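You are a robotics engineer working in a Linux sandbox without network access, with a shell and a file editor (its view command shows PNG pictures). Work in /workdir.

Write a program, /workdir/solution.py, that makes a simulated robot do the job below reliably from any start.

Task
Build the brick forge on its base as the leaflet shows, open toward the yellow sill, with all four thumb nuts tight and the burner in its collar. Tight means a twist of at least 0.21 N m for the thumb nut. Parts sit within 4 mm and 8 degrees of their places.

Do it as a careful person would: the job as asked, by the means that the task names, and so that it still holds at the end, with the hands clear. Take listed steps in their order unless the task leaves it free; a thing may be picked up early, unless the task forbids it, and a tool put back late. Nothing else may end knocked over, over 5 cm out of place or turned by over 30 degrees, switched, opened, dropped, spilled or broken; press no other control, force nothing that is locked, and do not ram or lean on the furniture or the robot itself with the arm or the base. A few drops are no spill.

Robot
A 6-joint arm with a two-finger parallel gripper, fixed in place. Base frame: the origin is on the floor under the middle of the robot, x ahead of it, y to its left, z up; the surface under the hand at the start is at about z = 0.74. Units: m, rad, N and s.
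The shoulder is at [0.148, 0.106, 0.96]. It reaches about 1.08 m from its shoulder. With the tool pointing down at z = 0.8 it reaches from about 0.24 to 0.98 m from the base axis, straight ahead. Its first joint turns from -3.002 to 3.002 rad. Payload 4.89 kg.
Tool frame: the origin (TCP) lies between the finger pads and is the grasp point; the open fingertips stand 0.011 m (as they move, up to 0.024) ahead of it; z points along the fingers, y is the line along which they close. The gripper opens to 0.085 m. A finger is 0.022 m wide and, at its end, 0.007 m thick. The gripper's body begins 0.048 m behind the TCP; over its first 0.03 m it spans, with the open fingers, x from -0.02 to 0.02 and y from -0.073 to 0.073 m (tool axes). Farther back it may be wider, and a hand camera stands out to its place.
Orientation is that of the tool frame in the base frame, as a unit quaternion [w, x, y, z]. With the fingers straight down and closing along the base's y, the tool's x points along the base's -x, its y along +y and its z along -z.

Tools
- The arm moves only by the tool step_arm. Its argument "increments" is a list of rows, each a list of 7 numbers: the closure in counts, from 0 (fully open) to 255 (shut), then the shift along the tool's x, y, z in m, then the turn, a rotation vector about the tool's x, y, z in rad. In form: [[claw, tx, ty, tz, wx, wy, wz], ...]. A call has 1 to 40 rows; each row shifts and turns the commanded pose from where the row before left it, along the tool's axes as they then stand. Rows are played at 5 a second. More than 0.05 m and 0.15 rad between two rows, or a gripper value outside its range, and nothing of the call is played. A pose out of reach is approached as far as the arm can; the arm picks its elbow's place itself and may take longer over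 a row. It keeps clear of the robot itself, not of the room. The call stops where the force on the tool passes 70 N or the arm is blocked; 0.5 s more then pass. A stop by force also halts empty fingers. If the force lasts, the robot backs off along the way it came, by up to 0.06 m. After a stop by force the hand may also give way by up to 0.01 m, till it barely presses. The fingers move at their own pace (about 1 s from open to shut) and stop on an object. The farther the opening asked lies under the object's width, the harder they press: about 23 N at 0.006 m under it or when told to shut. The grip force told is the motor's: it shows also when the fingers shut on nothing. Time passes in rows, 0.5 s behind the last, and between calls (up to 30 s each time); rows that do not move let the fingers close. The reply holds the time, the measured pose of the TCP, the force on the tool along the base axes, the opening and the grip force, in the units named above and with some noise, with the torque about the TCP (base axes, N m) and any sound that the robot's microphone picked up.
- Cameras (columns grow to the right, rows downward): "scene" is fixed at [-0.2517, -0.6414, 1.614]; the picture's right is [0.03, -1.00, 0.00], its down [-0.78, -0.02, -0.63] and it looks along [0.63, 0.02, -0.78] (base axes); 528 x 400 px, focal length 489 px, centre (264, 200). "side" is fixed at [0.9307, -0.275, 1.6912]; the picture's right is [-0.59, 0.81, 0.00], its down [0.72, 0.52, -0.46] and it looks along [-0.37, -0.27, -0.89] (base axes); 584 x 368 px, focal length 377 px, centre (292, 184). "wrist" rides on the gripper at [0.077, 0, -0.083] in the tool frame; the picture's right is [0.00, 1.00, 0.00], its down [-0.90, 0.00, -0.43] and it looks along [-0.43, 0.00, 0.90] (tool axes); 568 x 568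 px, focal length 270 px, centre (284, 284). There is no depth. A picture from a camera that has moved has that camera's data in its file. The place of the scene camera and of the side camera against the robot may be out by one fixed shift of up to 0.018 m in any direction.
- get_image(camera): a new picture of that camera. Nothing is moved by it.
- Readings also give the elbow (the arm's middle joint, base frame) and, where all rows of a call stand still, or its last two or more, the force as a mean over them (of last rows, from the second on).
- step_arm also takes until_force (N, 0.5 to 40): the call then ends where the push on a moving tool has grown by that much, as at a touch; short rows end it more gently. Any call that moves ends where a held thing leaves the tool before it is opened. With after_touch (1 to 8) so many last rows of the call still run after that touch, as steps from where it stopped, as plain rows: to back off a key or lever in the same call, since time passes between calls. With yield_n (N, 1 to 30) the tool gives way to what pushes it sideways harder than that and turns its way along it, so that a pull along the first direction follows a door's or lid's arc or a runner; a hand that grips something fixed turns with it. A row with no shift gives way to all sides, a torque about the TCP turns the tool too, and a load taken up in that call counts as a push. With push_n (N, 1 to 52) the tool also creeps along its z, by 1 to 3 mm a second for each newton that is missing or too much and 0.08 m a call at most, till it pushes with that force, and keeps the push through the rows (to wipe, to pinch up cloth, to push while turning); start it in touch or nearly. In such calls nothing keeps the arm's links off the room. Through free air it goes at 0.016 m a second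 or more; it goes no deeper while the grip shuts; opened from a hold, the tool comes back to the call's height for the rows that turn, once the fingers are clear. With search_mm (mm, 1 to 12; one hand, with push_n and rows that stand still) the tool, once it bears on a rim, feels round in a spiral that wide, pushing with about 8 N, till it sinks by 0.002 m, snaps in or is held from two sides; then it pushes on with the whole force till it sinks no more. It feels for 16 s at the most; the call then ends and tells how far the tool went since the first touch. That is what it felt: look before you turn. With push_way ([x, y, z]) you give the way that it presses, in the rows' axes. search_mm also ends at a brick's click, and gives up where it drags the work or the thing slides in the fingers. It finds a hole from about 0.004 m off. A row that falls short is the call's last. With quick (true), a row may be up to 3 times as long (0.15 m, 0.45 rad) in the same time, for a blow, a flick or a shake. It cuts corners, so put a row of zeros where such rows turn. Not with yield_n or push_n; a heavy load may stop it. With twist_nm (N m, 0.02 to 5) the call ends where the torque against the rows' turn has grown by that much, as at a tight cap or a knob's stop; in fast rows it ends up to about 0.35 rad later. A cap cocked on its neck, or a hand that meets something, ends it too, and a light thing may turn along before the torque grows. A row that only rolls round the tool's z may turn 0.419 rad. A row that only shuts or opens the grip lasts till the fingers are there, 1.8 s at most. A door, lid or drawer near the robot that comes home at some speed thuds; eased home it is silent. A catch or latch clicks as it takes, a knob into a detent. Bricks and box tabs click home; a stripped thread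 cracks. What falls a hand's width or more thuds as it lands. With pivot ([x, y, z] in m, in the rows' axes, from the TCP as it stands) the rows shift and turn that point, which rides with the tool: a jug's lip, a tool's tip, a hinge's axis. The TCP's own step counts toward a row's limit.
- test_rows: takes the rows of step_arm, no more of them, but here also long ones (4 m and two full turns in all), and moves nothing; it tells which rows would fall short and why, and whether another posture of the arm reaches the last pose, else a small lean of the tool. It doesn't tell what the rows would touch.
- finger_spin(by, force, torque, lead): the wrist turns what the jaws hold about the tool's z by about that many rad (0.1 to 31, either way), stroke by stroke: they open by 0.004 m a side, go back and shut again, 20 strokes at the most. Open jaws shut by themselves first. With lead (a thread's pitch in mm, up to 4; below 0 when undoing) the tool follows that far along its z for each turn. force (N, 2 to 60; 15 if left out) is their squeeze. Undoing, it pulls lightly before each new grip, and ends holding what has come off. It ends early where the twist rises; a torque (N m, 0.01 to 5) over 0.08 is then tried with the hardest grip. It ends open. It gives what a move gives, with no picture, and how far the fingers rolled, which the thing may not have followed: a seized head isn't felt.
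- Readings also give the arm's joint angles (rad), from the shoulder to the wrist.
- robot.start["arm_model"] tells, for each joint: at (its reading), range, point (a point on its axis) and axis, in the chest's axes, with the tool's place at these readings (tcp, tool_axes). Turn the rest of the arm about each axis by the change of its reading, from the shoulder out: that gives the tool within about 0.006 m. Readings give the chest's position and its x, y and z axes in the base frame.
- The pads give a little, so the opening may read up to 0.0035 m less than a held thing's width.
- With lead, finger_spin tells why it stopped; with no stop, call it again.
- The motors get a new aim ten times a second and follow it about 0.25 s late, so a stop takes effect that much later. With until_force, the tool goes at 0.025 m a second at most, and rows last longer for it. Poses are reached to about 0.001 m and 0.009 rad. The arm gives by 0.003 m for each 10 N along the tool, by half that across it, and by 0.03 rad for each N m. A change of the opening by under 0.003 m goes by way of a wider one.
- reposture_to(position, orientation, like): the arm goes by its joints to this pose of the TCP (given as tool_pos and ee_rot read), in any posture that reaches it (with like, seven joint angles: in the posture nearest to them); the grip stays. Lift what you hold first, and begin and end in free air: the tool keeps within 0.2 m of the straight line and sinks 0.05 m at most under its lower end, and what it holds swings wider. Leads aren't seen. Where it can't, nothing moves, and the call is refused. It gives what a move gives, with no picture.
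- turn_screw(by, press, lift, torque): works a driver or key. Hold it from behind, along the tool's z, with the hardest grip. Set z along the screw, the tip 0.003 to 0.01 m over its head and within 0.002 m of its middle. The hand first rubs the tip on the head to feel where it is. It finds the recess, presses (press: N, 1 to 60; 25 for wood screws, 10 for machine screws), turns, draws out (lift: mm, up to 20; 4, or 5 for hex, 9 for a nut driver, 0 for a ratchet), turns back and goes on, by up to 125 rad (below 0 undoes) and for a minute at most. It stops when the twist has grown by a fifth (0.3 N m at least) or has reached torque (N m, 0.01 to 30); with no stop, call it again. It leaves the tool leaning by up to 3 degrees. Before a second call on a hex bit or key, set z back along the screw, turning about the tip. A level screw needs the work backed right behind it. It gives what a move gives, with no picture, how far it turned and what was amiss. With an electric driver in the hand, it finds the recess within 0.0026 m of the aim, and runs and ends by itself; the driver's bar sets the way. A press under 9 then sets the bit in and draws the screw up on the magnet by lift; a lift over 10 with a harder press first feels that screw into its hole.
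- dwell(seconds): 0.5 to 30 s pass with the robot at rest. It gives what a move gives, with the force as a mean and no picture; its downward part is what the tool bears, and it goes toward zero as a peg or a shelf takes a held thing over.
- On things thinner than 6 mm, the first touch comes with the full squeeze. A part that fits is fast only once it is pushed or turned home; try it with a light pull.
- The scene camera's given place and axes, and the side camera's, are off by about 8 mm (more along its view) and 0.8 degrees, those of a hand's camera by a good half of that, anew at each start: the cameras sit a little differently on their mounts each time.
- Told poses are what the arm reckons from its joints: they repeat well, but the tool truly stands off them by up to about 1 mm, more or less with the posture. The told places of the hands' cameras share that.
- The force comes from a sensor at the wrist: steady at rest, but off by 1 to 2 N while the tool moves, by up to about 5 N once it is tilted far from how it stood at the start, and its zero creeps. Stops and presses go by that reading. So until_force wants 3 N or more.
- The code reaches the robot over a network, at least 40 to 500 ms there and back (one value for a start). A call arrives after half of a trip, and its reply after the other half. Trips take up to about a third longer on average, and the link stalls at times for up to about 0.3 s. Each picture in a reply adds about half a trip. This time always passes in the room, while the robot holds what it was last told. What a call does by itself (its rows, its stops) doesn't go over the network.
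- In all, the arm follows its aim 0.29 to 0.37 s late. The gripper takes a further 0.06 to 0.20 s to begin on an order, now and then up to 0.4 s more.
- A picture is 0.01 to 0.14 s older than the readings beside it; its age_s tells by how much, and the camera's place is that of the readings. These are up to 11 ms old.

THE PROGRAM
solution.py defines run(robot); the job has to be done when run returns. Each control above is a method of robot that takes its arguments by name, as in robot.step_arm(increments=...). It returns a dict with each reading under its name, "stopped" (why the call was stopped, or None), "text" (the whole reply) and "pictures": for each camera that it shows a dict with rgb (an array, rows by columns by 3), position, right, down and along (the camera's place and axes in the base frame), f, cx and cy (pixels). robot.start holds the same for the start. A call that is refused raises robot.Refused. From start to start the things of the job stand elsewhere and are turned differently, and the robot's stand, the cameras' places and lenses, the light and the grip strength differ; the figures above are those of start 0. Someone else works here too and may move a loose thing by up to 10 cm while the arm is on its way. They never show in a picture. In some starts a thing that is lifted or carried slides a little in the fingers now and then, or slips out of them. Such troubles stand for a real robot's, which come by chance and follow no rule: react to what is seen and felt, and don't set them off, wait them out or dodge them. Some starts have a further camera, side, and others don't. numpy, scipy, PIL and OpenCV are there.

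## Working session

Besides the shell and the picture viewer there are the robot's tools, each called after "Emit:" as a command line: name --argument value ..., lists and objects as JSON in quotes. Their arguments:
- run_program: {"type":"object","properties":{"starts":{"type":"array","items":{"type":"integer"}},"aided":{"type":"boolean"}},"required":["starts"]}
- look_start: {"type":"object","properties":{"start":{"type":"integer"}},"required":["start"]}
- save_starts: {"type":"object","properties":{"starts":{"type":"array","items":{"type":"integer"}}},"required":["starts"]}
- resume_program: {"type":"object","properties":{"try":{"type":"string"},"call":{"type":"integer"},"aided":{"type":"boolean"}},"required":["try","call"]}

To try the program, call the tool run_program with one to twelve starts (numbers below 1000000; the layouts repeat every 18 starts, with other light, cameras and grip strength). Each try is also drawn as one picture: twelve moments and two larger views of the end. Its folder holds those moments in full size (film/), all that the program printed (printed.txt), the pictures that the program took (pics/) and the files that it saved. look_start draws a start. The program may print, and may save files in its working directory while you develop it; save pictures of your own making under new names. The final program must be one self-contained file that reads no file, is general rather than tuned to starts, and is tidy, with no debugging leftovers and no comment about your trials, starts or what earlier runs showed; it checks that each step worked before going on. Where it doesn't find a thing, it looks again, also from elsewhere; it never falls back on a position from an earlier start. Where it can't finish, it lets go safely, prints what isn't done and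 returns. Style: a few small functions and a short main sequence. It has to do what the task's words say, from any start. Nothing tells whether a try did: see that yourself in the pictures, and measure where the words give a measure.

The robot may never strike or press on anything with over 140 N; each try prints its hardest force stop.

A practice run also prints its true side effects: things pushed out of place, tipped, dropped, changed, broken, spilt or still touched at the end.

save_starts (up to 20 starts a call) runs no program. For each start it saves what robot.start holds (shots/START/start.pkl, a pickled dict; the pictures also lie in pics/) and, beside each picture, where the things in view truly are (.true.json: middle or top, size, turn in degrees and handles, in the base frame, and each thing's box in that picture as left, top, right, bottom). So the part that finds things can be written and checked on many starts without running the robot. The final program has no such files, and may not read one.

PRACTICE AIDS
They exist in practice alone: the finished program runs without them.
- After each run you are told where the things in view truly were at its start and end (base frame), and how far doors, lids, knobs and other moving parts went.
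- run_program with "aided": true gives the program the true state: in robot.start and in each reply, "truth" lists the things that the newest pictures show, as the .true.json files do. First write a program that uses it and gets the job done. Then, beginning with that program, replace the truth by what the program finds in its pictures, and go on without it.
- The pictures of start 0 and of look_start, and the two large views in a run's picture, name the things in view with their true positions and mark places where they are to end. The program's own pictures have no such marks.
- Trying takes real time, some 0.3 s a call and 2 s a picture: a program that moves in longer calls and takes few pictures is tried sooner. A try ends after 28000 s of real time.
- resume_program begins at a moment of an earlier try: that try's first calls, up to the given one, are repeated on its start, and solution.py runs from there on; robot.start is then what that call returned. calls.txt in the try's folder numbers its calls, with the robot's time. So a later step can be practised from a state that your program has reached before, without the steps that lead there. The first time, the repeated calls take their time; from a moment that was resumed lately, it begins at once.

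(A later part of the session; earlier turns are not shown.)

```bash
cd /workdir && cat src/e_plan.py src/f_bench.py
```

```text
# ---------------------------------------------------------------- planning

CELL, CELLS = 0.002, 800
Plan = namedtuple("Plan", "cost thing grip opening goal release")


def disc(size):
    return cv2.getStructuringElement(cv2.MORPH_ELLIPSE, (size, size))


class Ground:
    """What the pictures have shown of the bench itself: bare wood, mat, or something else."""

    def __init__(self, desk):
        self.corner = desk[:2, 3] - CELL * CELLS / 2
        self.points = grid(*self.corner[:, None] + CELL * (np.arange(CELLS) + 0.5), [BENCH + 0.009])
        self.wood, self.mat, self.covered = np.zeros((3, CELLS, CELLS), "u1")
        ahead, left, _ = carry(inv(desk), self.points).T.reshape(3, CELLS, CELLS)
        self.walls = (ahead > 0.4) | (left < -0.63)
        self.heights = np.full((CELLS, CELLS), BENCH, "f4")

    def cells(self, points):
        return tuple(((points[:, :2] - self.corner) / CELL).astype(int).clip(0, CELLS - 1).T)

    def note(self, views, things):
        for view in views:
            pixels = view.project(self.points).reshape(CELLS, CELLS, 2)
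            tint = cv2.blur(view.tint(pixels), (3, 3))
            red, green, light = tint.transpose(2, 0, 1)
            lit = (light > -1) & ((pixels > 0) & (pixels < 2 * view.centre)).all(2)
            self.wood |= cv2.morphologyEx((lit & (view.camera.off_colour(tint, (0, 0)) < 0.13)).astype("u1"), cv2.MORPH_OPEN, disc(3))
            self.mat |= cv2.morphologyEx((lit & (red < -0.31) & (green > -0.06)).astype("u1"), cv2.MORPH_OPEN, disc(5))
        for thing in things:
            self.covered[self.cells(thing.points(0.004))] = 1
        mats, only_mat = np.zeros_like(self.mat), cv2.morphologyEx(self.mat & ~self.wood, cv2.MORPH_OPEN, disc(5))
        labels, _ = ndimage.label(cv2.dilate(only_mat, disc(25)))
        for index in ndimage.value_indices(labels * only_mat, ignore_value=0).values():
            if len(index[0]) > 1500:
                corners = cv2.boxPoints(cv2.minAreaRect(np.column_stack(index[::-1]).astype("f4")))
                cv2.fillConvexPoly(mats, np.rint(corners).astype("i4"), 1)
        bare = cv2.morphologyEx(self.wood | self.mat | cv2.dilate(self.covered, disc(17)), cv2.MORPH_CLOSE, disc(9))
        self.heights = (BENCH + np.where(bare, 0.009 * mats, 0.04) + self.walls).astype("f4")


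class Relief:
    """The heights of all that stands on the bench, as maps with ever wider margins."""

    def __init__(self, ground, things):
        self.cells, self.heights = ground.cells, ground.heights.copy()
        for thing in things:
            points = thing.points(0.0015)
            np.maximum.at(self.heights, self.cells(points), points[:, 2].astype("f4"))
        self.maps = [cv2.dilate(self.heights, disc(size)) + 0.002 for size in (3, 5, 9)]

    def cramp(self, points):
        """How tight it is for these points: nothing with ample room, infinite if they would touch."""
        cells = self.cells(points)
        return next((cost for heights, cost in zip(self.maps, (np.inf, 6, 2)) if (heights[cells] > points[:, 2]).any()), 0)

    def room(self, tool, width):
        """The cost and the opening of the best way to stand here round a thing of this width."""
        if not reachable(tool) or self.cramp(wrist_points(tool)) == np.inf:
            return np.inf, 0
        strain = 0.2 * abs(roll_of(tool)) + 12 * (np.pi - tilt(tool)) ** 3
        return min((strain + cost + self.cramp(carry(tool, hand_points(width + spare))), width + spare)
                   for cost, spare in ((0, 0.016), (2, 0.010), (5, 0.006)))


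@functools.cache
def hand_points(opening):
    solids = hand_solids(opening)
    body = [solid._replace(half=solid.half + 0.002) for solid in solids[6:]]
    return np.vstack([skin(solids[:6] + body, 0.005), skin([drum(50, (-300, -200))], 0.02)])


def wrist_points(tool):
    return (wrist(tool[:3, 3], tool[:3, 2])[0][:, None] + 0.085 * unit(grid(*[(-1, 0, 1)] * 3))).reshape(-1, 3)


class Grip:
    """The pose of the tool in a thing's frame as it takes the thing, and as it then holds it.
    The two differ where the pads come askew and tip the thing square.  A slantwise hold is wider than the thing."""

    def __init__(self, cost, hold, askew=0.0, wider=0.0):
        self.cost, self.take, self.hold, self.wider = cost, pose(turn=askew * X) @ hold, hold, wider


def grip_at(kind, spot, turn, lean=0.0):
    """The pose of the tool that has the middles of its pads at this spot."""
    return upright(spot, turn, lean) @ pose((0.010 - fingertip(WIDTHS[kind])) * Z)


def brick_grips(kind):
    """Across a brick near its middle or else toward an end, also where it lies on its side."""
    alongs = [x for x in (0, 7, -7, 15, -15, 25, -25, 40, -40, 55, -55) if abs(x) + 11 < 1000 * MODELS[kind][0][0].half[0]]
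    heights = [(0, 2), (0, 7), (0, 11), (-np.pi / 2, 10), (-np.pi / 2, 14)]
    for x, (roll, z), lean, turn in itertools.product(alongs, heights, range(-50, 51, 10), (0, np.pi)):
        frame = grip_at(kind, (x / 1000, 0, z / 1000), turn, np.radians(lean))
        for askew in (0, -0.15, 0.15, -0.3, 0.3) if z < 11 else [0]:
            yield Grip(abs(x) / 6 + z / 3 + abs(lean) / 5 + 120 * abs(askew), pose(turn=roll * X) @ frame, askew)


def round_grips(kind):
    """Across the round head of a thing, from every side, with the middles of the pads or else nearer their tips."""
    head, most_lean, holds = {
        "roof": (26, 50, [(0, 0, 0), (2, 0, 6)]),
        "burner": (35, 150, [(0, 0, 0), (3, 0, 4), (6, 4, 4), (6, -4, 4), (9, 6, 6), (9, -6, 6)]),
        "nut": (2.5, 180, [(0, 0, 3.5), (3, 0, 6.5), (7, 0, 9.5), (9, 4, 8), (9, -4, 8), (12, 7, 9.5), (12, -7, 9.5)])}[kind]
    for (cost, aside, back), lean, turn in itertools.product(holds, range(-most_lean, most_lean + 1, 10), range(0, 360, 15)):
        spot = head / 1000 * Z
        frame = grip_at(kind, spot, np.radians(turn), np.radians(lean)) @ pose(np.array([aside, 0, -back]) / 1000)
        yield Grip(cost + abs(lean) / 5, frame)
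        for slant in (-0.75, 0.75) if kind == "burner" and 40 <= abs(lean) <= 60 else ():
            yield Grip(cost + 70, pose(spot, slant * np.cross(Z, frame[:3, 1])) @ pose(-spot) @ frame, wider=0.032)


@functools.cache
def grips(kind):
    """The ways to hold a thing, the best first."""
    ways, body = brick_grips(kind) if kind in BRICKS else round_grips(kind), skin(MODELS[kind][0], 0.004)
    return [grip for grip in sorted(ways, key=lambda grip: grip.cost)
            if not inside(hand_solids(WIDTHS[kind] + grip.wider + 0.012), carry(inv(grip.hold), body), 0.003)]


def plan(thing, goals, relief, ways, rise=0.03):
    """The best of these grips with which the thing can be both taken and set down at a goal,
    coming down to it by this much."""
    best, bound = None, np.inf
    for grip in itertools.takewhile(lambda grip: grip.cost < bound, ways):
        tool, width = thing.frame @ grip.take, WIDTHS[thing.kind] + grip.wider
        if tool[2, 2] > 0 or not reachable(above(tool, 0.045)):
            continue
        cost, opening = relief.room(tool, width)
        cost += grip.cost + 3 * abs(tool[2, 1])
        for goal in goals:
            tool = goal @ grip.hold
            if cost < bound and reachable(shifted(tool, rise * Z)):
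                more, release = relief.room(tool, width)
                if cost + more < bound:
                    bound = cost + more
                    best = Plan(bound, thing, grip, opening, goal, release)
    return best


# ---------------------------------------------------------------- the bench

class Slot:
    """A part's possible poses on the base, the length of its way in, and its last nudge
    out of its neighbours' way (given in mm and degrees).  A nut is to be held along its axis."""

    def __init__(self, kind, position, turns, depth, snug=(0, 0)):
        self.kind, self.depth, self.snug = kind, depth / 1000, np.array([*snug, 0]) / 1000
        self.most_lean = 0.1 if kind == "nut" else 0.9
        self.places = [pose(np.array(position) / 1000, np.radians(turn) * Z) for turn in turns]


def outer_course(z):
    return [Slot("long", (0, 52, z), (0, 180), 144 - z, (0, 0.8))] + [
        Slot("short", (x, -18.5, z), [270], 144 - z, (0, -0.4)) for x in (-82, 82)]


WALLS = [*outer_course(16),
         *[Slot("medium", (side * 82, 0, 48), (90, 270), 96, (side * 0.8, 0)) for side in (-1, 1)],
         Slot("plain", (0, 52, 48), (0, 180), 32),
         *outer_course(80)]
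ROOF = Slot("roof", (0, 0, 107), (0, 180), 32)
NUTS = [Slot("nut", (*RODS[corner], 126), range(0, 360, 45), 10) for corner in (0, 3, 1, 2)]
BURNER = Slot("burner", (0, 0, 164), range(0, 360, 30), 45)
SLOTS = [*WALLS, ROOF, *NUTS, BURNER]

# Poses of the tool against the base: ahead, to the left, above the bench, turned and leaning.
OVERVIEW = [(-0.02, 0, 0.33, 0, 0), (-0.02, 0.33, 0.33, 0, 0), (-0.2, 0.33, 0.33, 0, 0),
            (-0.2, 0, 0.33, 0, 0), (-0.2, -0.33, 0.33, 0, 0), (-0.02, -0.33, 0.33, 0, 0)]
CLOSE_UPS = [(-0.06, -0.04, 0.27, 1.3, -0.35), (0.03, 0.02, 0.21, 1.3, 0),
             (0.03, -0.13, 0.21, -1.3, 0.35), (0.03, 0, 0.21, 0, 0)]


def attitudes(thing):
    """The ways to set a thing down, the best first: upright, or so that it tips upright, else as it lies.
    A nut that is upside down is first set so that it tips onto its rim."""
    if thing.kind == "nut":
        leans = [1.8] if tilt(thing.frame) > 2.1 else [0, 0.4]
    else:
        leans = [0] if tilt(thing.frame) < 0.9 else [0.68] if thing.kind in BRICKS else []
    return [pose(turn=lean * X) for lean in leans] + [pose(turn=turn_of(thing.frame))]


class Bench:
    """Where everything is: the base, the leaflet, the parts that are built in and the loose ones.
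    It also notes the grips that have been tried for the slot at hand."""

    def __init__(self, base, leaflet):
        self.base, self.leaflet, self.built, self.loose, self.tried = base, leaflet, {}, [], set()
        self.desk = pose((*leaflet.frame[:2, 3], BENCH), (bearing(leaflet.frame[:3, 1]) - np.pi / 2) * Z) @ pose(-0.18 * X)
        self.ground = Ground(self.desk)

    @property
    def forge(self):
        return [self.base] + [Thing(part.kind, self.base.frame @ part.frame) for part in self.built.values()]

    def others(self, thing=None):
        return [other for other in self.forge + self.loose + [self.leaflet] if other is not thing]

    def relief(self, without=None):
        return Relief(self.ground, self.others(without))

    def ways(self, kind):
        return [grip for grip in grips(kind) if grip not in self.tried]

    def missing(self):
        needed = Counter(slot.kind for slot in SLOTS if slot not in self.built)
        return list((needed - Counter(thing.kind for thing in self.loose)).elements())

    def plausible(self, frame):
        ahead, left, _ = carry(inv(self.desk), frame[:3, 3])
        behind, beside, _ = carry(inv(self.leaflet.frame), frame[:3, 3])
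        return -0.5 < ahead < 0.32 and abs(left) < 0.6 and (behind < 0 or abs(beside) > 0.21)

    def find_parts(self, views, levels=(BENCH,)):
        for level in levels:
            self.loose += discover(self.missing(), views, self.others(), level, self.plausible)
        self.ground.note(views, self.others())

    def gone(self, thing, views):
        """Whether the pictures that would show a thing well do not bear it out."""
        others, top = self.others(thing), thing.points(0.01)
        top = top[top[:, 2] > top[:, 2].max() - 0.006]
        views = [view for view in views if apart(view.frame, thing.frame) < 0.45 and view.shows(top, others).mean() > 0.7]
        return bool(views) and recognise(thing.kind, [thing.frame], views, others).support < 0.7 * CONVINCING[thing.kind]

    def follow_base(self, views, in_the_way=()):
        """Keeps track of the base, which may slide; tells whether it was seen."""
        others, slack = [*self.others(self.base), *in_the_way], [0.003, 0.003, 1e-5, 1e-5, 1e-5, 0.03]
        near, far = fit(self.base, views, slack, others, NARROW), fit(self.base, views, slack, others)
        seen = far if far.support > near.support + 0.1 else near
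        if seen.support > 0.35:
            self.base = seen
        return seen is self.base

    def shelves(self, thing, attitude, relief):
        """Poses for a thing just over the clearest spots of the bare bench, from left to right."""
        room = ndimage.distance_transform_edt(relief.heights < BENCH + 0.001) * CELL
        body, frames = skin(thing.solids, 0.006), []
        for left in np.arange(-0.3, 0.4, 0.16):
            spots = carry(self.desk, grid(np.arange(-0.36, -0.1, 0.02), left + np.arange(-0.04, 0.05, 0.04), [0.001]))
            merit = room[relief.cells(spots)].clip(max=0.11) + 0.2 * np.linalg.norm(spots[:, :2], axis=1).clip(max=0.6)
            spot = spots[merit.argmax()] - carry(attitude, body)[:, 2].min() * Z
            frames += [pose(spot, turn * Z) @ attitude for turn in np.arange(8) * np.pi / 4]
        return [frame for frame in frames if not relief.cramp(carry(frame, body) + 0.004 * Z)]

    def filling(self, slot, thing, relief):
        """The best plan that takes this thing into the slot."""
        ways = [grip for grip in self.ways(slot.kind) if np.pi - tilt(grip.hold) < slot.most_lean]
        return plan(thing, [self.base.frame @ place for place in slot.places], relief, ways, slot.depth + 0.025)

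    def put_aside(self, things, slot=None):
        """A plan that lays one of these things in the clear, so that it can go on from there toward the slot."""
        for thing in things:
            relief, ways, choices, better = self.relief(thing), self.ways(thing.kind), attitudes(thing), []
            for attitude in choices:
                goals = shelves = self.shelves(thing, attitude, relief)
                if slot and (tilt(attitude) < 0.1 or attitude is choices[-1]):
                    goals = [laid.frame for laid in (Thing(thing.kind, goal) for goal in shelves)
                             if self.filling(slot, laid, relief) or better and plan(laid, better, relief, ways)]
                if goals and (option := plan(thing, goals, relief, ways)):
                    return option
                better = shelves[::3]

    def hemmed_in(self):
        """The loose parts that would be hard to get at once the forge stands."""
        forge = [Thing(slot.kind, self.base.frame @ slot.places[0]) for slot in SLOTS[:-1]]
        relief = Relief(self.ground, forge + [self.base, self.leaflet])
        return [thing for thing in self.loose if apart(thing.frame, self.base.frame) < 0.25 and not any(
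            grip.cost + relief.room(thing.frame @ grip.take, WIDTHS[thing.kind])[0] < 10 for grip in grips(thing.kind))]


def travel(arm, bench, goal):
    """Goes up, across well above everything that stands on the bench, and down to the goal."""
    relief, points = bench.relief(), hand_points(round(arm.opening, 2))
    if arm.load:
        points = np.vstack([points, arm.load.points(0.005)])
    for height in np.arange(ROD_TOP + 0.04, 1.2, 0.02):
        ends = raised(arm.aim, height), raised(goal, height)
        if not any(relief.cramp(carry(frame, points) - 0.025 * Z) for frame in path(*ends, 0.015)):
            break
    arm.move(*ends, goal)


def find_base(arm):
    """Looks for the base round the spot at which the scene camera is aimed."""
    scene = arm.reading["pictures"]["scene"]
    eye, way = np.array(scene["position"]), np.array(scene["along"])
    middle = eye + way * (BENCH - eye[2]) / way[2]
    for ahead, left in ((-0.1, 0), (-0.05, 0.15), (-0.05, -0.15), (-0.15, 0.35), (-0.15, -0.35)):
        lookout = pose(middle, bearing(middle - SHOULDER) * Z) @ upright((ahead, left, 0.42), 0)
        arm.move(raised(arm.aim, 1.14), raised(lookout, 0))
        view = arm.look()
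        arm.camera.wood = wood_colour([view])
        for base in discover(["base"], [view]):
            return base, view
    raise Trouble("the base was not found")


def survey(arm):
    """Looks over the bench, calibrates the camera on it, and finds the things."""
    base, first = find_base(arm)
    outward, yaw = bearing(base.frame[:3, 3]), bearing(base.frame[:3, 0])
    desk = pose((*base.frame[:2, 3], BENCH), (outward + wrap(4 * (yaw - outward)) / 4) * Z)
    views = [first]
    for *position, turn, lean in OVERVIEW + CLOSE_UPS:
        arm.move(raised(desk @ upright(position, turn, lean), 0))
        views.append(arm.look())
    arm.camera.wood, arm.camera.mount = wood_colour(views), camera_mount(views)
    wide = views[:1 + len(OVERVIEW)]
    base = next(iter(discover(["base"], wide)), base)
    bench = Bench(fit(base, views, FLAT), find_leaflet(desk, wide))
    bench.find_parts(wide)
    return bench


def look_round(arm, bench, spot, turn=0.0):
    """Looks at a spot from two sides, forgets what is gone from there and finds what has come."""
    views = []
    spot = carry(bench.desk, carry(inv(bench.desk), spot).clip((-0.3, -0.45, 0), (0.1, 0.45, 0)))
    for side in (-0.8, 0.8):
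        travel(arm, bench, raised(upright((*spot[:2], 1.05), bearing(spot) + turn + side), 0))
        arm.grip(OPEN)
        views.append(arm.look())
    if not bench.follow_base(views) and np.linalg.norm((spot - bench.base.frame[:3, 3])[:2]) < 0.15:
        bench.base = next(iter(discover(["base"], views)), bench.base)
    bench.loose = [thing for thing in bench.loose if not bench.gone(thing, views)]
    return views


def search(arm, bench, kind):
    """Goes over the whole bench until a part of this kind is known."""
    levels = {BENCH, FLOOR} | {round(float(part.frame[2, 3] + part.solids[0].half[2]) + FLOOR, 3) for part in bench.built.values()}
    spots = carry(bench.desk, grid((0.03, -0.2), (0, 0.33, -0.33), [0]))
    for turn, spot in itertools.product((0, 1.2, -1.2), spots):
        if any(thing.kind == kind for thing in bench.loose):
            return
        bench.find_parts(look_round(arm, bench, spot, turn), sorted(levels) if (spot == spots[0]).all() else [BENCH])
```

```bash
cd /workdir && cat src/g_job.py; cat tools/build.sh tools/debug.py tools/brief.sh
```

```text
# ---------------------------------------------------------------- handling the parts


def ring(radius, count):
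    return [radius * heading(2 * np.pi * i / count - np.pi / 2) for i in range(count)]


def at_goal(frame, goal, distance=0.004, angle=0.1):
    return apart(frame, goal) < distance and np.linalg.norm(turn_of(inv(goal) @ frame)) < angle


def choose(bench, slot):
    """The next plan, and whether it fills the slot rather than laying a part aside."""
    if len(bench.built) < 9 and (option := bench.put_aside(bench.hemmed_in())):
        return option, False
    parts = [thing for thing in bench.loose if thing.kind == slot.kind]
    if options := list(filter(None, (bench.filling(slot, part, bench.relief(part)) for part in parts))):
        return min(options, key=lambda option: option.cost), True
    busy = [part.frame for part in parts] + [bench.base.frame @ slot.places[0]]
    in_the_way = [thing for thing in bench.loose if any(0 < apart(thing.frame, frame) < 0.15 for frame in busy)]
    if parts and (option := bench.put_aside(parts, slot) or bench.put_aside(in_the_way)):
        return option, False
    bench.tried.clear()
    raise Trouble("no grip on it was found" if parts else "it was not found")


def pick(arm, bench, option):
    """Has two close looks at a loose part, and takes it.  With each try it asks a little less of the pictures."""
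    thing, take = option.thing, option.grip.take
    neighbours = [other for other in bench.loose if 0 < apart(other.frame, thing.frame) < 0.15 and not bench.tried]
    enough = max(0.53 - 0.03 * len(bench.tried), 0.35)
    bench.tried.add(option.grip)
    travel(arm, bench, raised(thing.frame @ take, thing.frame[2, 3] + 0.13))
    arm.grip(option.opening)
    for _ in range(2):
        view = arm.look()
        seen = fit(thing, [view], [0.005, 0.005, 0.001, 0.01, 0.01, 0.05], bench.others(thing))
        if seen.support < enough or not at_goal(seen.frame, thing.frame, 0.006, 0.25):
            bench.loose.remove(thing)
            raise Trouble("it is not where it was")
        if any(bench.gone(other, [view]) for other in neighbours):
            raise Trouble("something beside it has been moved")
        thing.frame = seen.frame
        arm.move(above(thing.frame @ take, 0.045))
    if not arm.feel(thing.frame @ take, 5, 0.004) and apart(arm.tool, thing.frame @ take) > 0.003:
        raise Trouble("the fingers met something")
    arm.grip(0)
    bench.loose.remove(thing)
    if not -0.005 < arm.opening - WIDTHS[thing.kind] < 0.003 + option.grip.wider:
        arm.release(option.opening)
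        raise Trouble("the grip missed")
    arm.load = Thing(thing.kind, inv(option.grip.hold))
    arm.move(above(arm.aim, 0.045), stride=0.015)


def see_load(arm, bench):
    """Takes a picture and finds in it how the held thing now sits in the fingers."""
    view, kind = arm.look(), arm.load.kind
    slack = [0.004, 0.001, 0.004, 0.004, 0.15, 0.004] if kind in BRICKS else [0.003] * 3 + [0.1] * 3
    slips = [pose((x, 0, z), pitch * Y) for x, z, pitch in grid((0, -0.008, 0.008), (0, 0.007), (0, -0.2, 0.2))]
    starts = [slip @ arm.load.frame for slip in slips]
    starts += [arm.load.frame @ pose(turn=turn * Z) for turn in (-0.26, -0.13, 0.13, 0.26) if kind == "roof"]
    fits = [fit(Thing(kind, arm.tool @ start), [view], slack, [bench.base], (14, 10, 7, 4, 3, 3)) for start in starts]
    seen = max(fits, key=lambda thing: thing.support + 0.03 * (thing is fits[0]))
    if seen.support < 0.4:
        raise Trouble("it sits askew in the fingers")
    arm.load = Thing(kind, inv(arm.tool) @ seen.frame)
    return view


def lay_down(arm, bench, goal, opening):
    """Sets the held thing down on the bench."""
    travel(arm, bench, arm.holding(goal, 0.03))
    with contextlib.suppress(Trouble):
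        see_load(arm, bench)
    arm.move(arm.holding(goal, 0.03))
    arm.feel(arm.holding(goal, -0.012), 5)
    arm.release(opening)


def free_hand(arm, bench):
    """Sets down whatever is held, on the clear part of the bench."""
    if arm.load:
        relief = bench.relief()
        travel(arm, bench, raised(upright(carry(bench.desk, np.array([-0.2, 0, 0.28])), bearing(bench.desk[:3, 0])), 0))
        shelves = bench.shelves(arm.held, pose(), relief)
        if option := plan(arm.held, shelves, relief, [Grip(0, inv(arm.load.frame))]):
            lay_down(arm, bench, option.goal, option.release)
        else:
            arm.feel(shifted(arm.aim, (BENCH - arm.aim[2, 3]) * Z), 5, 0.004)
            arm.release(arm.opening + 0.016)


def align(arm, bench, slot, place):
    """Holds the part just over its way in, by pictures that show both; gives its goal."""
    for _ in range(4):
        view = see_load(arm, bench)
        if not bench.follow_base([view], [arm.held]) and not bench.built:
            raise Trouble("the base is not where it was")
        goal = bench.base.frame @ place
        if slot.kind == "burner":
            roof = next(part for part in bench.forge if part.kind == "roof")
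            goal[:2, 3] = fit(roof, [view], [0.002, 0.002, 1e-5, 1e-5, 1e-5, 0.01], [arm.held]).frame[:2, 3]
        settled = at_goal(arm.held.frame, shifted(goal, (slot.depth + 0.008) * Z), 0.003, 0.05)
        arm.move(arm.holding(goal, slot.depth + 0.008))
        if settled:
            break
    return goal


def centre(arm):
    """Feels for the play that the held part has, and goes to the middle of it."""
    middle = arm.aim
    for way in arm.held.frame[:3, :2].T:
        walls = []
        for side in (1, -1):
            arm.play([shifted(middle, side * 0.0022 * way)] * 2)
            walls.append((arm.tool - middle)[:3, 3] @ way)
        middle = shifted(middle, np.mean(walls) * way)
    arm.move(middle)


def stand_straight(arm, goal):
    """Backs off a little, sets the part straight and in the middle of its play; gives its height over the goal."""
    height = max(arm.held.frame[2, 3] - goal[2, 3], 0) + 0.002
    arm.move(arm.holding(goal, height))
    if arm.load.kind != "burner":
        centre(arm)
    return height


def slide_in(arm, bench, slot, goal):
    """Lets the part down over the rods or into the collar; tells whether it came to rest at its goal."""
    entered = arm.feel(arm.holding(goal, slot.depth - 0.012), 4)
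    see_load(arm, bench)
    if not entered or not at_goal(arm.held.frame, shifted(goal, (slot.depth - 0.012) * Z), 0.004, 0.06):
        return False
    for _ in range(5):
        height = stand_straight(arm, goal)
        if not arm.feel(shifted(arm.aim, bench.base.frame[:3, :3] @ slot.snug - (height + 0.004) * Z), 5):
            see_load(arm, bench)
            if abs(arm.held.frame[2, 3] - goal[2, 3]) < 0.0035 and at_goal(arm.held.frame, goal, 0.005, 0.06):
                return True
            arm.wriggle()
        see_load(arm, bench)
    stand_straight(arm, goal)
    return False


def start_nut(arm, goal):
    """Sets the nut on its rod and gives it a first turn; tells whether it then holds against a pull."""
    arm.move(arm.holding(goal, 0.015))
    for force in (4, 6):
        arm.feel(shifted(arm.aim, (goal[2, 3] + 0.003 - arm.held.frame[2, 3]) * Z), force, 0.001)
    axis, start = pose(arm.held.frame[:3, 3]), arm.aim
    turn = [axis @ pose(-(0.0008 + 0.0002 * angle) * Z, -angle * Z) @ inv(axis) @ start for angle in np.linspace(0, 1.5, 13)]
    arm.play(turn, twist_nm=0.15)
    return not arm.feel(shifted(arm.aim, 0.012 * Z), 5, 0.001)


def mount(arm, bench, slot, option):
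    """Carries the held part to its place, feels it in and lets go of it."""
    place = inv(bench.base.frame) @ option.goal
    travel(arm, bench, arm.holding(option.goal, slot.depth + 0.025))
    for offset in [0 * Z] + ring(0.0015, 6) + [0 * Z] + ring(0.003, 6):
        goal = shifted(align(arm, bench, slot, place), offset)
        arm.move(arm.holding(goal, slot.depth + 0.008))
        if start_nut(arm, goal) if slot.kind == "nut" else slide_in(arm, bench, slot, goal):
            return arm.release(option.release)
        if not arm.feel(shifted(arm.aim, (goal[2, 3] + slot.depth + 0.012 - arm.held.frame[2, 3]) * Z), 12, 0.004):
            arm.release(option.release)
            raise Trouble("it jammed")
    raise Trouble("it would not go in")


def built_in(bench, slot, views):
    """The part that these pictures show in its place, if there is one; a nut need only be on its rod."""
    goal, slack = bench.base.frame @ slot.places[0], [0.003] * 3 + [0.03] * 3
    others = [other for other in bench.others() if apart(other.frame, goal) > 0.001]
    if slot.kind == "nut":
        fits = [fit(Thing("nut", shifted(goal, lift * Z)), views, slack, others) for lift in (0, 0.004, 0.008)]
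        seen = max(fits, key=lambda thing: thing.support)
        there = seen.support > 0.55 and at_goal(seen.frame, shifted(goal, 0.004 * Z), 0.009, 0.15)
    else:
        seen = recognise(slot.kind, [goal], views, others, slack)
        there = seen.support > 0.35 and at_goal(seen.frame, goal, 0.005, 0.12)
    return seen if there else None


def attempt(step, arm, bench, slot):
    """What the step gives; after a trouble the hand backs off and nothing is given."""
    try:
        return step(arm, bench, slot)
    except Trouble as trouble:
        print(f"{slot.kind}: {trouble}")
        with contextlib.suppress(Trouble):
            arm.feel(raised(above(arm.aim, 0.04), 0), 15, 0.004)


def try_part(arm, bench, slot):
    """Takes a part to the slot, or one step nearer to that; tells whether it is then seen in its place."""
    search(arm, bench, slot.kind)
    option, direct = choose(bench, slot)
    pick(arm, bench, option)
    if not direct:
        return lay_down(arm, bench, option.goal, option.release)
    mount(arm, bench, slot, option)
    views = [arm.look()]
    bench.follow_base(views, [Thing(slot.kind, option.goal)])
    return built_in(bench, slot, views)


def take_stock(arm, bench, slot):
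    """Frees the hand and looks at what has become of things; tells whether the slot is filled."""
    spots = [arm.tool[:3, 3]]
    if arm.load:
        free_hand(arm, bench)
        spots.append(arm.tool[:3, 3])
    views = [arm.look()] + [view for spot in spots for view in look_round(arm, bench, spot)]
    if built_in(bench, slot, views):
        return True
    bench.find_parts(views)
    return False


def build_in(arm, bench, slot):
    """Gets a part into this slot, whatever comes between."""
    bench.tried.clear()
    for _ in range(14):
        if attempt(try_part, arm, bench, slot) or attempt(take_stock, arm, bench, slot):
            bench.built[slot] = Thing(slot.kind, slot.places[0])
            return
    raise Trouble(f"the {slot.kind} could not be built in")


def spin_down(arm, bench, slot):
    """Spins a nut down its rod; tells whether it came up tight.  Where the fingers go on slipping, it asks for less twist."""
    seat = (bench.base.frame @ slot.places[0])[:3, 3]
    tool = grip_at("nut", seat + 0.0065 * Z, bearing(seat))
    travel(arm, bench, above(tool, 0.045))
    arm.grip(0.046)
    if seen := built_in(bench, slot, [arm.look()]):
        tool = shifted(tool, (seen.frame[:3, 3] - seat) * (1, 1, 0))
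        arm.move(above(tool, 0.02))
        tight = False
        for twist in TWISTS:
            arm.feel(tool, 5, 0.004)
            if tight := arm.spin(twist):
                break
        arm.release(0.046)
        return tight


def tighten(arm, bench, slot):
    """Gets a nut tight, and puts it on anew if it has left its rod."""
    for _ in range(3):
        if attempt(spin_down, arm, bench, slot):
            return True
        if not attempt(take_stock, arm, bench, slot):
            del bench.built[slot]
            build_in(arm, bench, slot)
    return False


def run(robot):
    arm, bench, tight = Arm(robot), None, {}
    try:
        bench = survey(arm)
        for slot in WALLS + [ROOF] + NUTS:
            build_in(arm, bench, slot)
        for slot in NUTS + NUTS[:2]:
            tight[slot] = tighten(arm, bench, slot)
        build_in(arm, bench, BURNER)
    except (Trouble, robot.Refused) as trouble:
        print(f"Stopped: {trouble}")
    with contextlib.suppress(Trouble, robot.Refused):
        free_hand(arm, bench)
        arm.move(raised(arm.aim, 1.12))
    undone = [f"{slot.kind} not built in" for slot in SLOTS if not bench or slot not in bench.built]
    undone += ["nut not tight" for slot in NUTS if not tight.get(slot)]
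    print("Not done: " + ", ".join(undone) if undone else "The forge is built.")
#!/bin/bash
cd /workdir; cat src/[a-z]_*.py > solution.py; for f in "$@"; do cat tools/$f.py >> solution.py; done; python3 -m py_compile solution.py && wc -l solution.py; rm -rf __pycache__


# ================= development only
import pickle, time, traceback
from PIL import Image
np.set_printoptions(precision=1,suppress=True,linewidth=200)
G=globals(); D=dict(n=0,arm=None,bench=None,truth=[],views=[])
SKIP_SPIN=False
import builtins
def print(*a,**k):
    with open('log.txt','a') as f: builtins.print(*a,file=f)
    if str(a[0]).startswith(('The forge','Stopped','Traceback','real')): builtins.print(*a)
def setup(robot): pass
KIND={'forge base':'base','forge roof':'roof','gas burner':'burner','thumb nut':'nut'}
def dv(a,b): return f"{np.round((a[:3,3]-b[:3,3])*1000,1)}{np.round(np.degrees(turn_of(a@inv(b))),1)}".replace('  ',' ').replace('[ ','[')
def now(): return f"{D['arm'].reading['time']:.0f}s#{D['n']}"
def true_near(t):
    c=t.frame@np.array([0,{'base':-.01}.get(t.kind,0),{'base':.052,'roof':.015}.get(t.kind,0),1])
    m=[x for x in D['truth'] if KIND.get(x['name'],x['name'].split()[0])==t.kind and np.linalg.norm(x['centre']-c[:3])<.03]
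    return f" err{np.round((c[:3]-m[0]['centre'])*1000,1)} tilt {np.degrees(tilt(t.frame)):.0f}/{m[0]['tilt']}" if m else ''
def overlay(view,things,name):
    im=view.rgb.copy()
    for t in things:
        p,_=edges(t.kind,carry(inv(t.frame),view.eye)); p=carry(t.frame,p); p=p[view.shows(p,things)]
        if len(p):
            for u,v in view.project(p): cv2.circle(im,(int(u*16),int(v*16)),8,(0,255,255),-1,cv2.LINE_AA,4)
    Image.fromarray(im).save(name+'.jpg',quality=88)
class Spy:
    def __init__(s,r): s.r=r; s.start=r.start; s.Refused=r.Refused
    def __getattr__(s,k):
        def f(**kw):
            D['n']+=1; out=getattr(s.r,k)(**kw)
            if k=='get_image': D['truth']=out.get('truth',[])
            snd=[l for l in out['text'].split('\n') if l.startswith(('sound','heard'))]
            if k=='finger_spin': print('    spin',kw['torque'],now(),out['tool_pos'],out['fingers rolled'],out['stopped'],snd)
            elif snd or out['stopped'] and not ('until_force' in kw and 'touch' in out['stopped']+'touch'): print('    !!',now(),out['stopped'],snd,out['tool_pos'],out['wrist_force'])
            return out
        return f
def spy(name,after,owner=None):
    old=getattr(owner,name) if owner else G[name]
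    def new(*a,**k):
        try: r=old(*a,**k)
        except Trouble as e:
            if not getattr(e,'told',0): e.told=1; print('  TROUBLE in',name,now(),e); snap()
            raise
        after(r,*a,**k); return r
    setattr(owner,name,new) if owner else G.__setitem__(name,new)
def snap():
    a,b=D['arm'],D['bench']
    if b and D['views']: overlay(D['views'][-1],b.others()+([a.held] if a.load else []),f"t{D['n']}")
def on_look(v,arm):
    D['views'].append(v); del D['views'][:-3]
    pickle.dump(dict(rgb=cv2.imencode('.png',v.rgb)[1],f=v.f,told=v.told,tool=v.tool,opening=v.opening,mount=arm.camera.mount,wood=arm.camera.wood,truth=D['truth'],load=arm.load and (arm.load.kind,arm.load.frame),things=D['bench'] and [(t.kind,t.frame) for t in D['bench'].others()]),open(f"v{D['n']}.pkl",'wb'))
spy('look',on_look,Arm)
def on_survey(b,arm): D['bench']=b; print('survey',now(),'missing',b.missing(),'base',round(b.base.support,2),true_near(b.base),arm.camera.mount[:3,3]*1000)
spy('survey',on_survey)
lean=lambda T:round(np.degrees(np.pi-tilt(T)))
spy('choose',lambda r,b,s:print(len(b.built),s.kind,now(),'direct' if r[1] else 'ASIDE '+r[0].thing.kind,np.round(r[0].thing.frame[:3,3]*1000),f'cost {r[0].cost:.1f} lean {lean(r[0].thing.frame@r[0].grip.take)},{lean(r[0].goal@r[0].grip.hold)} open {r[0].opening*1000:.0f},{r[0].release*1000:.0f}'))
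spy('pick',lambda r,a,b,o:print('  picked',now(),a.opening,a.reading['gripper_force']))
old_see=see_load
def see_load(arm,bench):
    before=arm.load.frame; v=old_see(arm,bench); s=fit(arm.held,[v],[1e-5]*6,[bench.base],(3,)).support
    print('   load',now(),dv(arm.load.frame,before),f'{s:.2f} z {arm.held.frame[2,3]*1000:.1f}',true_near(arm.held)); return v
spy('see_load',lambda *a:0)
old_follow=Bench.follow_base
def follow(self,views,way=()):
    before=self.base.frame; ok=old_follow(self,views,way); print('   base',ok,dv(self.base.frame,before),f'{self.base.support:.2f}',true_near(self.base)); return ok
Bench.follow_base=follow
spy('wriggle',lambda r,a:print('   wriggle',now(),a.tool[2,3]),Arm)
spy('feel',lambda r,a,g,f,*k:(not r) and print('   touch',now(),f,dv(a.tool,g).split(']')[0]+']'),Arm)
spy('slide_in',lambda r,a,b,s,g:print('  slide_in',r,dv(a.held.frame,g)))
spy('start_nut',lambda r,a,g:print('  start_nut',r,dv(a.held.frame,g)))
spy('built_in',lambda r,b,s,v:print('  built_in',r and f'{dv(r.frame,b.base.frame@s.places[0])} {r.support:.2f} {true_near(r)}'))
spy('gone',lambda r,b,t,v:r and print('  gone',t.kind,np.round(t.frame[:3,3]*1000)),Bench)
spy('discover',lambda r,*a,**k:D['bench'] and print('  found',*[f'{t.kind}{np.round(t.frame[:3,3]*1000)} {t.support:.2f} {true_near(t)}' for t in r]))
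for n in ('mount','lay_down','tighten','spin_down','align','free_hand','look_round','build_in'): spy(n,lambda *a:0)
old_init=Arm.__init__
def init(self,robot): old_init(self,robot); D['arm']=self
Arm.__init__=init
old_run=run
def run(robot):
    setup(robot)
    if SKIP_SPIN: G['tighten']=lambda *a:1
    t0=time.time()
    try: old_run(Spy(robot))
    except Exception: print(traceback.format_exc())
    print('real',round(time.time()-t0),'cpu',round(time.process_time()),'began',time.strftime('%H:%M',time.gmtime(t0)))
#!/bin/bash
# brief.sh run [width]: the log without routine lines
cut -c1-${2:-170} /workdir/runs/$1/log.txt | grep -v -e '^   load' -e '^   base' -e '^   touch' -e '^  found$' -e 'built_in None' -e '^  picked' -e 'slide_in True' -e '^  built_in \[' -e '^[a-z]*: ' -e 'start_nut True'
```

```bash
cd /workdir && cat tools/off.py tools/surv.py tools/t45.py tools/t47.py tools/t48.py tools/t25.py tools/upset2.py; ls runs | tail -40; df -h /workdir | tail -1
```

```text
import sys,os,pickle,time; sys.path.insert(0,'/workdir/tools')
import glob
src=''.join(open(f).read() for f in sorted(glob.glob('/workdir/src/[a-z]_*.py')))
exec(compile(src,'/workdir/v/forge.py','exec')); open('/workdir/v/forge.py','w').write(src)
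from truth import truth
from mont import mont
np.set_printoptions(precision=4,suppress=True,linewidth=170)
NAMES=['first']+['sur%d'%i for i in range(6)]+['cal%d'%i for i in range(4)]
def mkview(f,cam):
    r=pickle.load(open(f,'rb')); p,q,w=r['pose']; T=pose(p); T[:3,:3]=Rotation.from_quat([*q[1:],q[0]]).as_matrix()
    return View(r['pictures']['wrist'],T,w,cam)
def views_of(s):
    cam=Camera(); V=[mkview(f'/workdir/runs/{"006" if s<9 else "007"}_start{s}/{n}.pkl',cam) for n in NAMES]
    f=f'/workdir/v/cam{s}.pkl'
    if not os.path.exists(f): cam.wood,cam.mount=wood_colour(V),camera_mount(V); pickle.dump((cam.mount,cam.wood),open(f,'wb'))
    cam.mount,cam.wood=pickle.load(open(f,'rb')); return V
KIND={'forge base':'base','forge roof':'roof','gas burner':'burner','thumb nut':'nut'}
def true_thing(t):
    k=KIND.get(t['name'],t['name'].split()[0]); F=pose(t['centre'],np.radians(t['yaw']+180*(k=='short'))*Z)
    if k=='base': F=F@pose((0,.01,-.052))
    if k=='roof': F=F@pose((0,0,-.015))
    th=Thing(k,F); th.tilt=t['tilt']; return th
def true_things(s): return [true_thing(t) for t in truth(s)]
def draw(view,things,scale=2,others=()):
    im=cv2.resize(np.clip(view.rgb*(125/np.median(view.rgb[:300,:,0])),0,255).astype('uint8'),None,fx=scale,fy=scale,interpolation=cv2.INTER_CUBIC)
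    for t in things:
        p,_=edges(t.kind,carry(inv(t.frame),view.eye)); p=carry(t.frame,p); p=p[view.shows(p,[t,*others])]
        for u,v in (view.project(p)+.5)*scale-.5: cv2.circle(im,(int(u*16),int(v*16)),12,(0,255,255),-1,cv2.LINE_AA,4)
    return im
def loadv(run,n):
    d=pickle.load(open(f'/workdir/runs/{run}/v{n}.pkl','rb')); cam=Camera(); cam.mount,cam.wood=d['mount'],d['wood']; T=d['told']
    v=View(dict(rgb=cv2.imdecode(d['rgb'],1),f=d['f'],cx=284,cy=284,position=T[:3,3],right=T[:3,0],down=T[:3,1],along=T[:3,2]),d['tool'],d['opening'],cam)
    v.d=d; v.n=n; v.things=[Thing(k,f) for k,f in d['things'] or []]; return v
def viewnums(run): return sorted(int(os.path.basename(f)[1:-4]) for f in glob.glob(f'/workdir/runs/{run}/v*.pkl'))
def bench_of(v):
    b=Bench(v.things[0],v.things[-1]); n=0
    while n<15 and 1+n<len(v.things)-1 and apart(v.things[1+n].frame,b.base.frame@SLOTS[n].places[0])<1e-5: n+=1
    b.built={s:Thing(s.kind,s.places[0]) for s in SLOTS[:n]}; b.loose=v.things[1+n:-1]; return b
from off import *
def surveys():
    out=[]
    for d in sorted(glob.glob('/workdir/runs/0*_start*')):
        run=os.path.basename(d); N=viewnums(run)
        if len(N)>=11 and N[0]<=4 and int(run[:3])>=20: out.append(run)
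    return out
def survey_of(run):
    "views (calibrated) and true things"
    if isinstance(run,int): return views_of(run),true_things(run)
    N=viewnums(run); V=[loadv(run,n) for n in N[:14]]
    k=next((i for i,v in enumerate(V) if not np.allclose(v.d['mount'],np.eye(4))),None)
    if k is None:
        V=V[:11]; cam=Camera()
        for v in V: v.camera=cam
        cam.wood,cam.mount=pickle.load(open(f'/workdir/runs/{run}/cam.pkl','rb'))
    else:
        cam=V[k].camera; V=V[k-11:k]
        for v in V: v.camera=cam
    T=[]
    for v in V:
        for t in v.d['truth']:
            th=true_thing(t)
            if not any(o.kind==th.kind and apart(o.frame,th.frame)<.01 for o in T): T.append(th)
    return V,T
ALL=list(range(18))+surveys()
if __name__=='__main__': print(ALL)
# survey robustness, optionally with changed exposure:  t45.py gain part nparts
from surv import *
gain=float(sys.argv[1]); part,parts=map(int,sys.argv[2:4])
runs=[r for r in ALL if r not in ('022_start30','022_start32','022_start37')]
if len(sys.argv)>4: runs=[r for r in runs if any(str(r).endswith(x) for x in sys.argv[4:])]
for run in runs[part::parts]:
    V,T=survey_of(run); cam=V[0].camera; W=[]
    for v in V:
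        rgb=(v.rgb*gain).clip(0,255).astype('u1'); t=v.told
        W.append(View(dict(rgb=rgb,f=v.f,cx=284,cy=284,position=t[:3,3],right=t[:3,0],down=t[:3,1],along=t[:3,2]),v.tool,v.opening,cam))
    V=W; t0=time.time(); T=[t for t in T if t.kind!='leaflet']
    cam.wood=wood_colour(V[:1]); first=bool(discover(['base'],V[:1])); cam.wood=wood_colour(V)
    base=next(iter(discover(['base'],V[:7])),None)
    if not base: print(run,'NO BASE'); continue
    outward,yaw=bearing(base.frame[:3,3]),bearing(base.frame[:3,0]); desk=pose((*base.frame[:2,3],BENCH),(outward+wrap(4*(yaw-outward))/4)*Z)
    b=Bench(fit(base,V,FLAT),find_leaflet(desk,V[:7])); b.find_parts(V[:7])
    ok=lambda t:any(apart(t.frame,o.frame)<.008 and o.kind==t.kind and abs(np.degrees(tilt(t.frame))-o.tilt)<8 for o in T)
    tb=next(t for t in T if t.kind=='base')
    bare=(b.ground.heights[b.ground.cells(carry(b.desk,grid(np.arange(-.35,.1,.01),np.arange(-.4,.4,.01),[0])))]<BENCH+.02).mean()
    print(run,round(time.time()-t0),f'L{cam.wood[2]:.2f} base {base.support:.2f}','' if first else 'NOTFIRST','' if abs(wrap(bearing(tb.frame[:3,0])-bearing(b.base.frame[:3,0])))<.05 else 'BASEWRONG',f'bare {bare:.2f}','missing',b.missing(),'false',[(t.kind,round(float(t.support),2)) for t in b.loose if not ok(t)],'low',[(t.kind,round(float(t.support),2)) for t in b.loose if t.support<.62],flush=True)
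from t25 import *
ims=[]
for run,ns,p in (('025_start57',(122,126,129),(.370,-.405,.755)),('025_start57',(126,129),(.370,-.405,.755)),('025_start57',(132,136,139),(.370,-.405,.755)),('025_start60',(132,135),(.44,-.408,.755)),('025_start60',(140,144,147),(.44,-.408,.755)),('025_start60',(150,154,157),(.44,-.408,.755)),('025_start56',None,(.522,-.197,.755)),('025_start71',None,(.336,.162,.755)),('024_start30',(427,431,434),(.758,-.302,.753)),('024_start30',(437,441,444),(.758,-.302,.753))):
    ns=ns or viewnums(run)[-2:]
    V=[loadv(run,n) for n in ns]; H=[h for v in V for h in guesses(v,['nut'],BENCH) if np.linalg.norm(h[2][0][:3,3]-p)<.03]
    f=discover(['nut'],V,plausible=lambda F:np.linalg.norm(F[:3,3]-p)<.03)
    r=f or [recognise('nut',nut_poses(np.array(p)),V,[])]
    print(run,ns,len(H),bool(f),[(np.round((t.frame[:3,3]-p)*1000,1),round(np.degrees(tilt(t.frame))),round(t.support,2)) for t in r])
    for v in V[:1]+V[-1:]: ims.append(crop(v,p,int(max(20,7.5/np.linalg.norm(v.eye-p))),r))
sheet(ims,6)
from surv import *
import off
f='/workdir/v/nutcases.pkl'
if not os.path.exists(f):
    C=[]
    for run in surveys():
        N=viewnums(run); prev=None; cnt=0
        if run=='024_start43': N=N[:60]
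        for n in N[11:]:
            v=loadv(run,n)
            if v.opening<.08 or abs(v.tool[2,3]-1.05)>.01: prev=None; continue
            if prev and n-prev.n<=3 and apart(prev.tool,v.tool)<.1:
                for x in v.d['truth']:
                    if 'nut' in x['name'] and x['centre'][2]<.8 and (x['tilt']>10 or cnt<1) and all(w.shows(np.array([x['centre']]))[0] for w in (v,prev)):
                        cnt+=x['tilt']<=10; C.append((run,prev.n,n,np.array(x['centre']),x['tilt']))
                prev=None
            else: prev=v
    pickle.dump(C,open(f,'wb'))
C=pickle.load(open(f,'rb')); print(len(C))
oldfit=off.fit
for name in sys.argv[1:]:
    R=eval(name); off.fit=lambda t,v,s,o=(),r=None:oldfit(t,v,s,o,R)
    res={}
    for run,a,b,p,tl in C:
        V=[loadv(run,a),loadv(run,b)]; fo=off.discover(['nut'],V,plausible=lambda F:np.linalg.norm(F[:3,3]-p)<.03)
        k='none' if not fo else 'ok' if np.linalg.norm(fo[0].frame[:3,3]-p)<.0035 and abs(np.degrees(tilt(fo[0].frame))-tl)<8 else 'off'
        res.setdefault(int(round(tl,-1)),Counter())[k]+=1
    print(name,{k:dict(v) for k,v in sorted(res.items())},flush=True)
from off import *
def crop(v,p,half=45,things=()):
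    u,w=v.project(np.array([p]))[0].astype(int); im=cv2.copyMakeBorder(v.rgb,200,200,200,200,0)[w+200-half:w+200+half,u+200-half:u+200+half]
    im=cv2.resize(im,(270,270),interpolation=cv2.INTER_CUBIC); k=270/(2*half)
    for t in things:
        q,_=edges(t.kind,carry(inv(t.frame),v.eye)); q=carry(t.frame,q); q=q[v.shows(q,[t])]
        for a,b in (v.project(q)-(u-half,w-half)+.5)*k-.5 if len(q) else (): cv2.circle(im,(int(a*16),int(b*16)),12,(0,255,255),-1,cv2.LINE_AA,4)
    cv2.putText(im,str(v.n),(3,15),0,.5,(255,0,0)); return im
def sheet(ims,per=5):
    ims=ims+[ims[0]*0]*(-len(ims)%per); cv2.imwrite('/workdir/v/m.png',np.vstack([np.hstack(ims[i:i+per]) for i in range(0,len(ims),per)])[...,::-1])
if __name__=='__main__':
  ims=[]
  for run,lo,hi,k in (('022_start30',330,348,0),('022_start36',566,603,1),('022_start36',544,546,2),('022_start36',604,612,2)):
    for n in viewnums(run):
        if lo<=n<=hi:
            v=loadv(run,n); p=(v.things[0].frame@NUTS[k].places[0])[:3,3]
            if v.shows(p[None])[0]: ims.append(crop(v,p))
  sheet(ims)
def setup(robot):
    old_survey=survey
    spy('grip',lambda r,a,o:o==0 and print('  shut',a.opening),Arm)
    def step(arm,b,t,slot=None,drop=0):
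        def go(arm,b,s):
            t0=time.process_time(); o=b.put_aside([t],slot)
            if not o: raise Trouble('NO PLAN')
            print('DROP' if drop else 'STEP',t.kind,now(),np.round(t.frame[:3,3]*1000),f'tilt {np.degrees(tilt(t.frame)):.0f}->{np.degrees(tilt(o.goal)):.0f} cost {o.cost:.0f} lean {lean(t.frame@o.grip.take)},{lean(o.goal@o.grip.hold)} open {o.opening*1000:.0f} wider {o.grip.wider} cpu {time.process_time()-t0:.0f}')
            pick(arm,b,o)
            if drop: travel(arm,b,raised(arm.holding(o.goal,drop),0)); arm.load=None; arm.grip(.06)
            else: lay_down(arm,b,o.goal,o.release)
        attempt(go,arm,b,SLOTS[0]); attempt(take_stock,arm,b,SLOTS[0]); search(arm,b,t.kind)
        return next((x for x in b.loose if x.kind==t.kind),None)
    def new(arm):
        b=old_survey(arm); keep=attitudes; ways=Bench.ways
        t=next(t for t in b.loose if t.kind=='burner')
        if tilt(t.frame)<.9:
            G['attitudes']=lambda t:[pose(turn=np.pi/2*X)]; t=step(arm,b,t); G['attitudes']=keep
        for k in range(2):
            Bench.ways=lambda self,kind:[g for g in ways(self,kind) if g.wider]
            t=t and tilt(t.frame)>.9 and step(arm,b,t)
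        Bench.ways=ways
        t=min((t for t in b.loose if t.kind=='nut'),key=lambda t:np.linalg.norm(t.frame[:3,3]-b.desk[:3,3]+.25*b.desk[:3,0]))
        for k,x in enumerate(x for x in list(b.loose) if x.kind=='nut' and x is not t):
            b.built[NUTS[k+1]]=Thing('nut',inv(b.base.frame)@x.frame); b.loose.remove(x)
        for ang,h in ((1.2,.1),(.7,.14),(1.4,.06)):
            if not t: break
            b.tried.clear(); G['attitudes']=lambda t:[pose(turn=ang*X),pose(turn=.5*X)]; t=step(arm,b,t,None,h); G['attitudes']=keep; b.tried.clear()
            for k in range(6):
                if not t or tilt(t.frame)<.1: break
                t=step(arm,b,t,NUTS[0])
        raise Trouble('test over')
    G['survey']=new
019_start19
020_start18
021_start18
022_start22
022_start23
022_start24
022_start26
022_start28
022_start29
022_start30
022_start32
022_start35
022_start36
022_start37
022_start38
023_start28
024_start30
024_start32
024_start37
024_start40
024_start41
024_start43
024_start45
024_start46
024_start47
024_start49
024_start51
024_start52
025_start54
025_start56
025_start57
025_start60
025_start62
025_start71
026_start54
026_start57
026_start60
026_start62
026_start63
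026_start68
/dev/vda        252G  7.2G   75G   9% /
```

```bash
cd /workdir && tools/brief.sh 026_start57 200 | head -90; sed -n '160,167p' runs/026_start57/calls.txt | cut -c1-300
```

```text
survey 31s#22 missing [] base 0.85  err[ 0.9 -0.8  0.3] tilt 0/0 [ 1.1  0.7 -7.6]
STEP burner 31s#22 [ 458. -233.  802.] tilt 1->90 cost 20 lean 40,50 open 48 wider 0.0 cpu 10
  shut 0.0316
  found burner[371. 115. 755.] 0.57  err[ 0.7 -1.4  0.2] tilt 91/89
STEP burner 102s#44 [371. 115. 755.] tilt 91->91 cost 74 lean 31,31 open 80 wider 0.032 cpu 0
  shut 0.0355
  TROUBLE in see_load 123s#55 it sits askew in the fingers
  found burner[358. 125. 755.] 0.55  err[ 1.  -1.2  0.3] tilt 91/89
STEP burner 144s#66 [358. 125. 755.] tilt 91->91 cost 74 lean 31,31 open 80 wider 0.032 cpu 0
  shut 0.0359
  TROUBLE in see_load 166s#77 it sits askew in the fingers
  found burner[ 414. -241.  755.] 0.60  err[-0.3 -1.3 -0.2] tilt 90/89
DROP nut 186s#88 [475.  39. 749.] tilt 0->69 cost 12 lean 30,39 open 46 wider 0.0 cpu 4
  shut 0.0293
  found nut[389.  74. 748.] 0.92  err[ 1.  -0.1 -0.1] tilt 0/0
DROP nut 226s#106 [389.  74. 748.] tilt 0->40 cost 11 lean 30,20 open 46 wider 0.0 cpu 1
  shut 0.03
    !! 249s#117 None ['heard: thud'] [0.3618, -0.4027, 0.9122] [-0.4, -1.7, 0.7]
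  found nut[ 335. -460.  747.] 0.65  err[-0.  -0.7 -1.5] tilt 0/180
DROP nut 260s#124 [ 335. -460.  747.] tilt 0->80 cost 19 lean 30,50 open 46 wider 0.0 cpu 6
  shut 0.0304
  found nut[355. 296. 749.] 0.82  err[ 0.9 -0.   0.9] tilt 180/180
STEP nut 307s#142 [355. 296. 749.] tilt 180->180 cost 37 lean 10,10 open 46 wider 0.0 cpu 89
  shut 0.0304
  found nut[ 371. -403.  748.] 0.71 
STEP nut 378s#164 [ 371. -403.  748.] tilt 180->103 cost 47 lean 50,27 open 46 wider 0.0 cpu 6
    !! 378s#165 stopped in row 15: the arm was blocked (hand on something outside); the commanded pose is now the measured one [] [0.3715, -0.4133, 0.9478] [-2.3, -1.2, 0.3]
  TROUBLE in pick 390s#165 the arm was held up (stopped in row 15: the arm was blocked (hand on something outside); the commanded pose is now the measured one)
STEP nut 402s#173 [ 371. -403.  748.] tilt 180->103 cost 48 lean 40,37 open 46 wider 0.0 cpu 6
  shut 0.0304
  found nut[ 369. -400.  755.] 0.64  err[ 0.8  0.5 -0.3] tilt 96/90
STEP nut 451s#195 [ 369. -400.  755.] tilt 96->0 cost 27 lean 56,40 open 46 wider 0.0 cpu 4
  shut 0.03
  TROUBLE in lay_down 485s#206 the arm was held up (None)
  found nut[368. 317. 749.] 0.86  err[ 0.9 -0.5  0.5] tilt 0/0
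Stopped: test over
Not done: long not built in, short not built in, short not built in, medium not built in, medium not built in, plain not built in, long not built in, short not built in, short not built in, roof not b
real 827 cpu 189 began 02:30
160 372.7 s step_arm
161 372.8 s get_image
162 376.8 s step_arm
163 378.1 s step_arm
164 378.1 s get_image
165 390.0 s step_arm
166 392.8 s step_arm
167 392.9 s get_image
```

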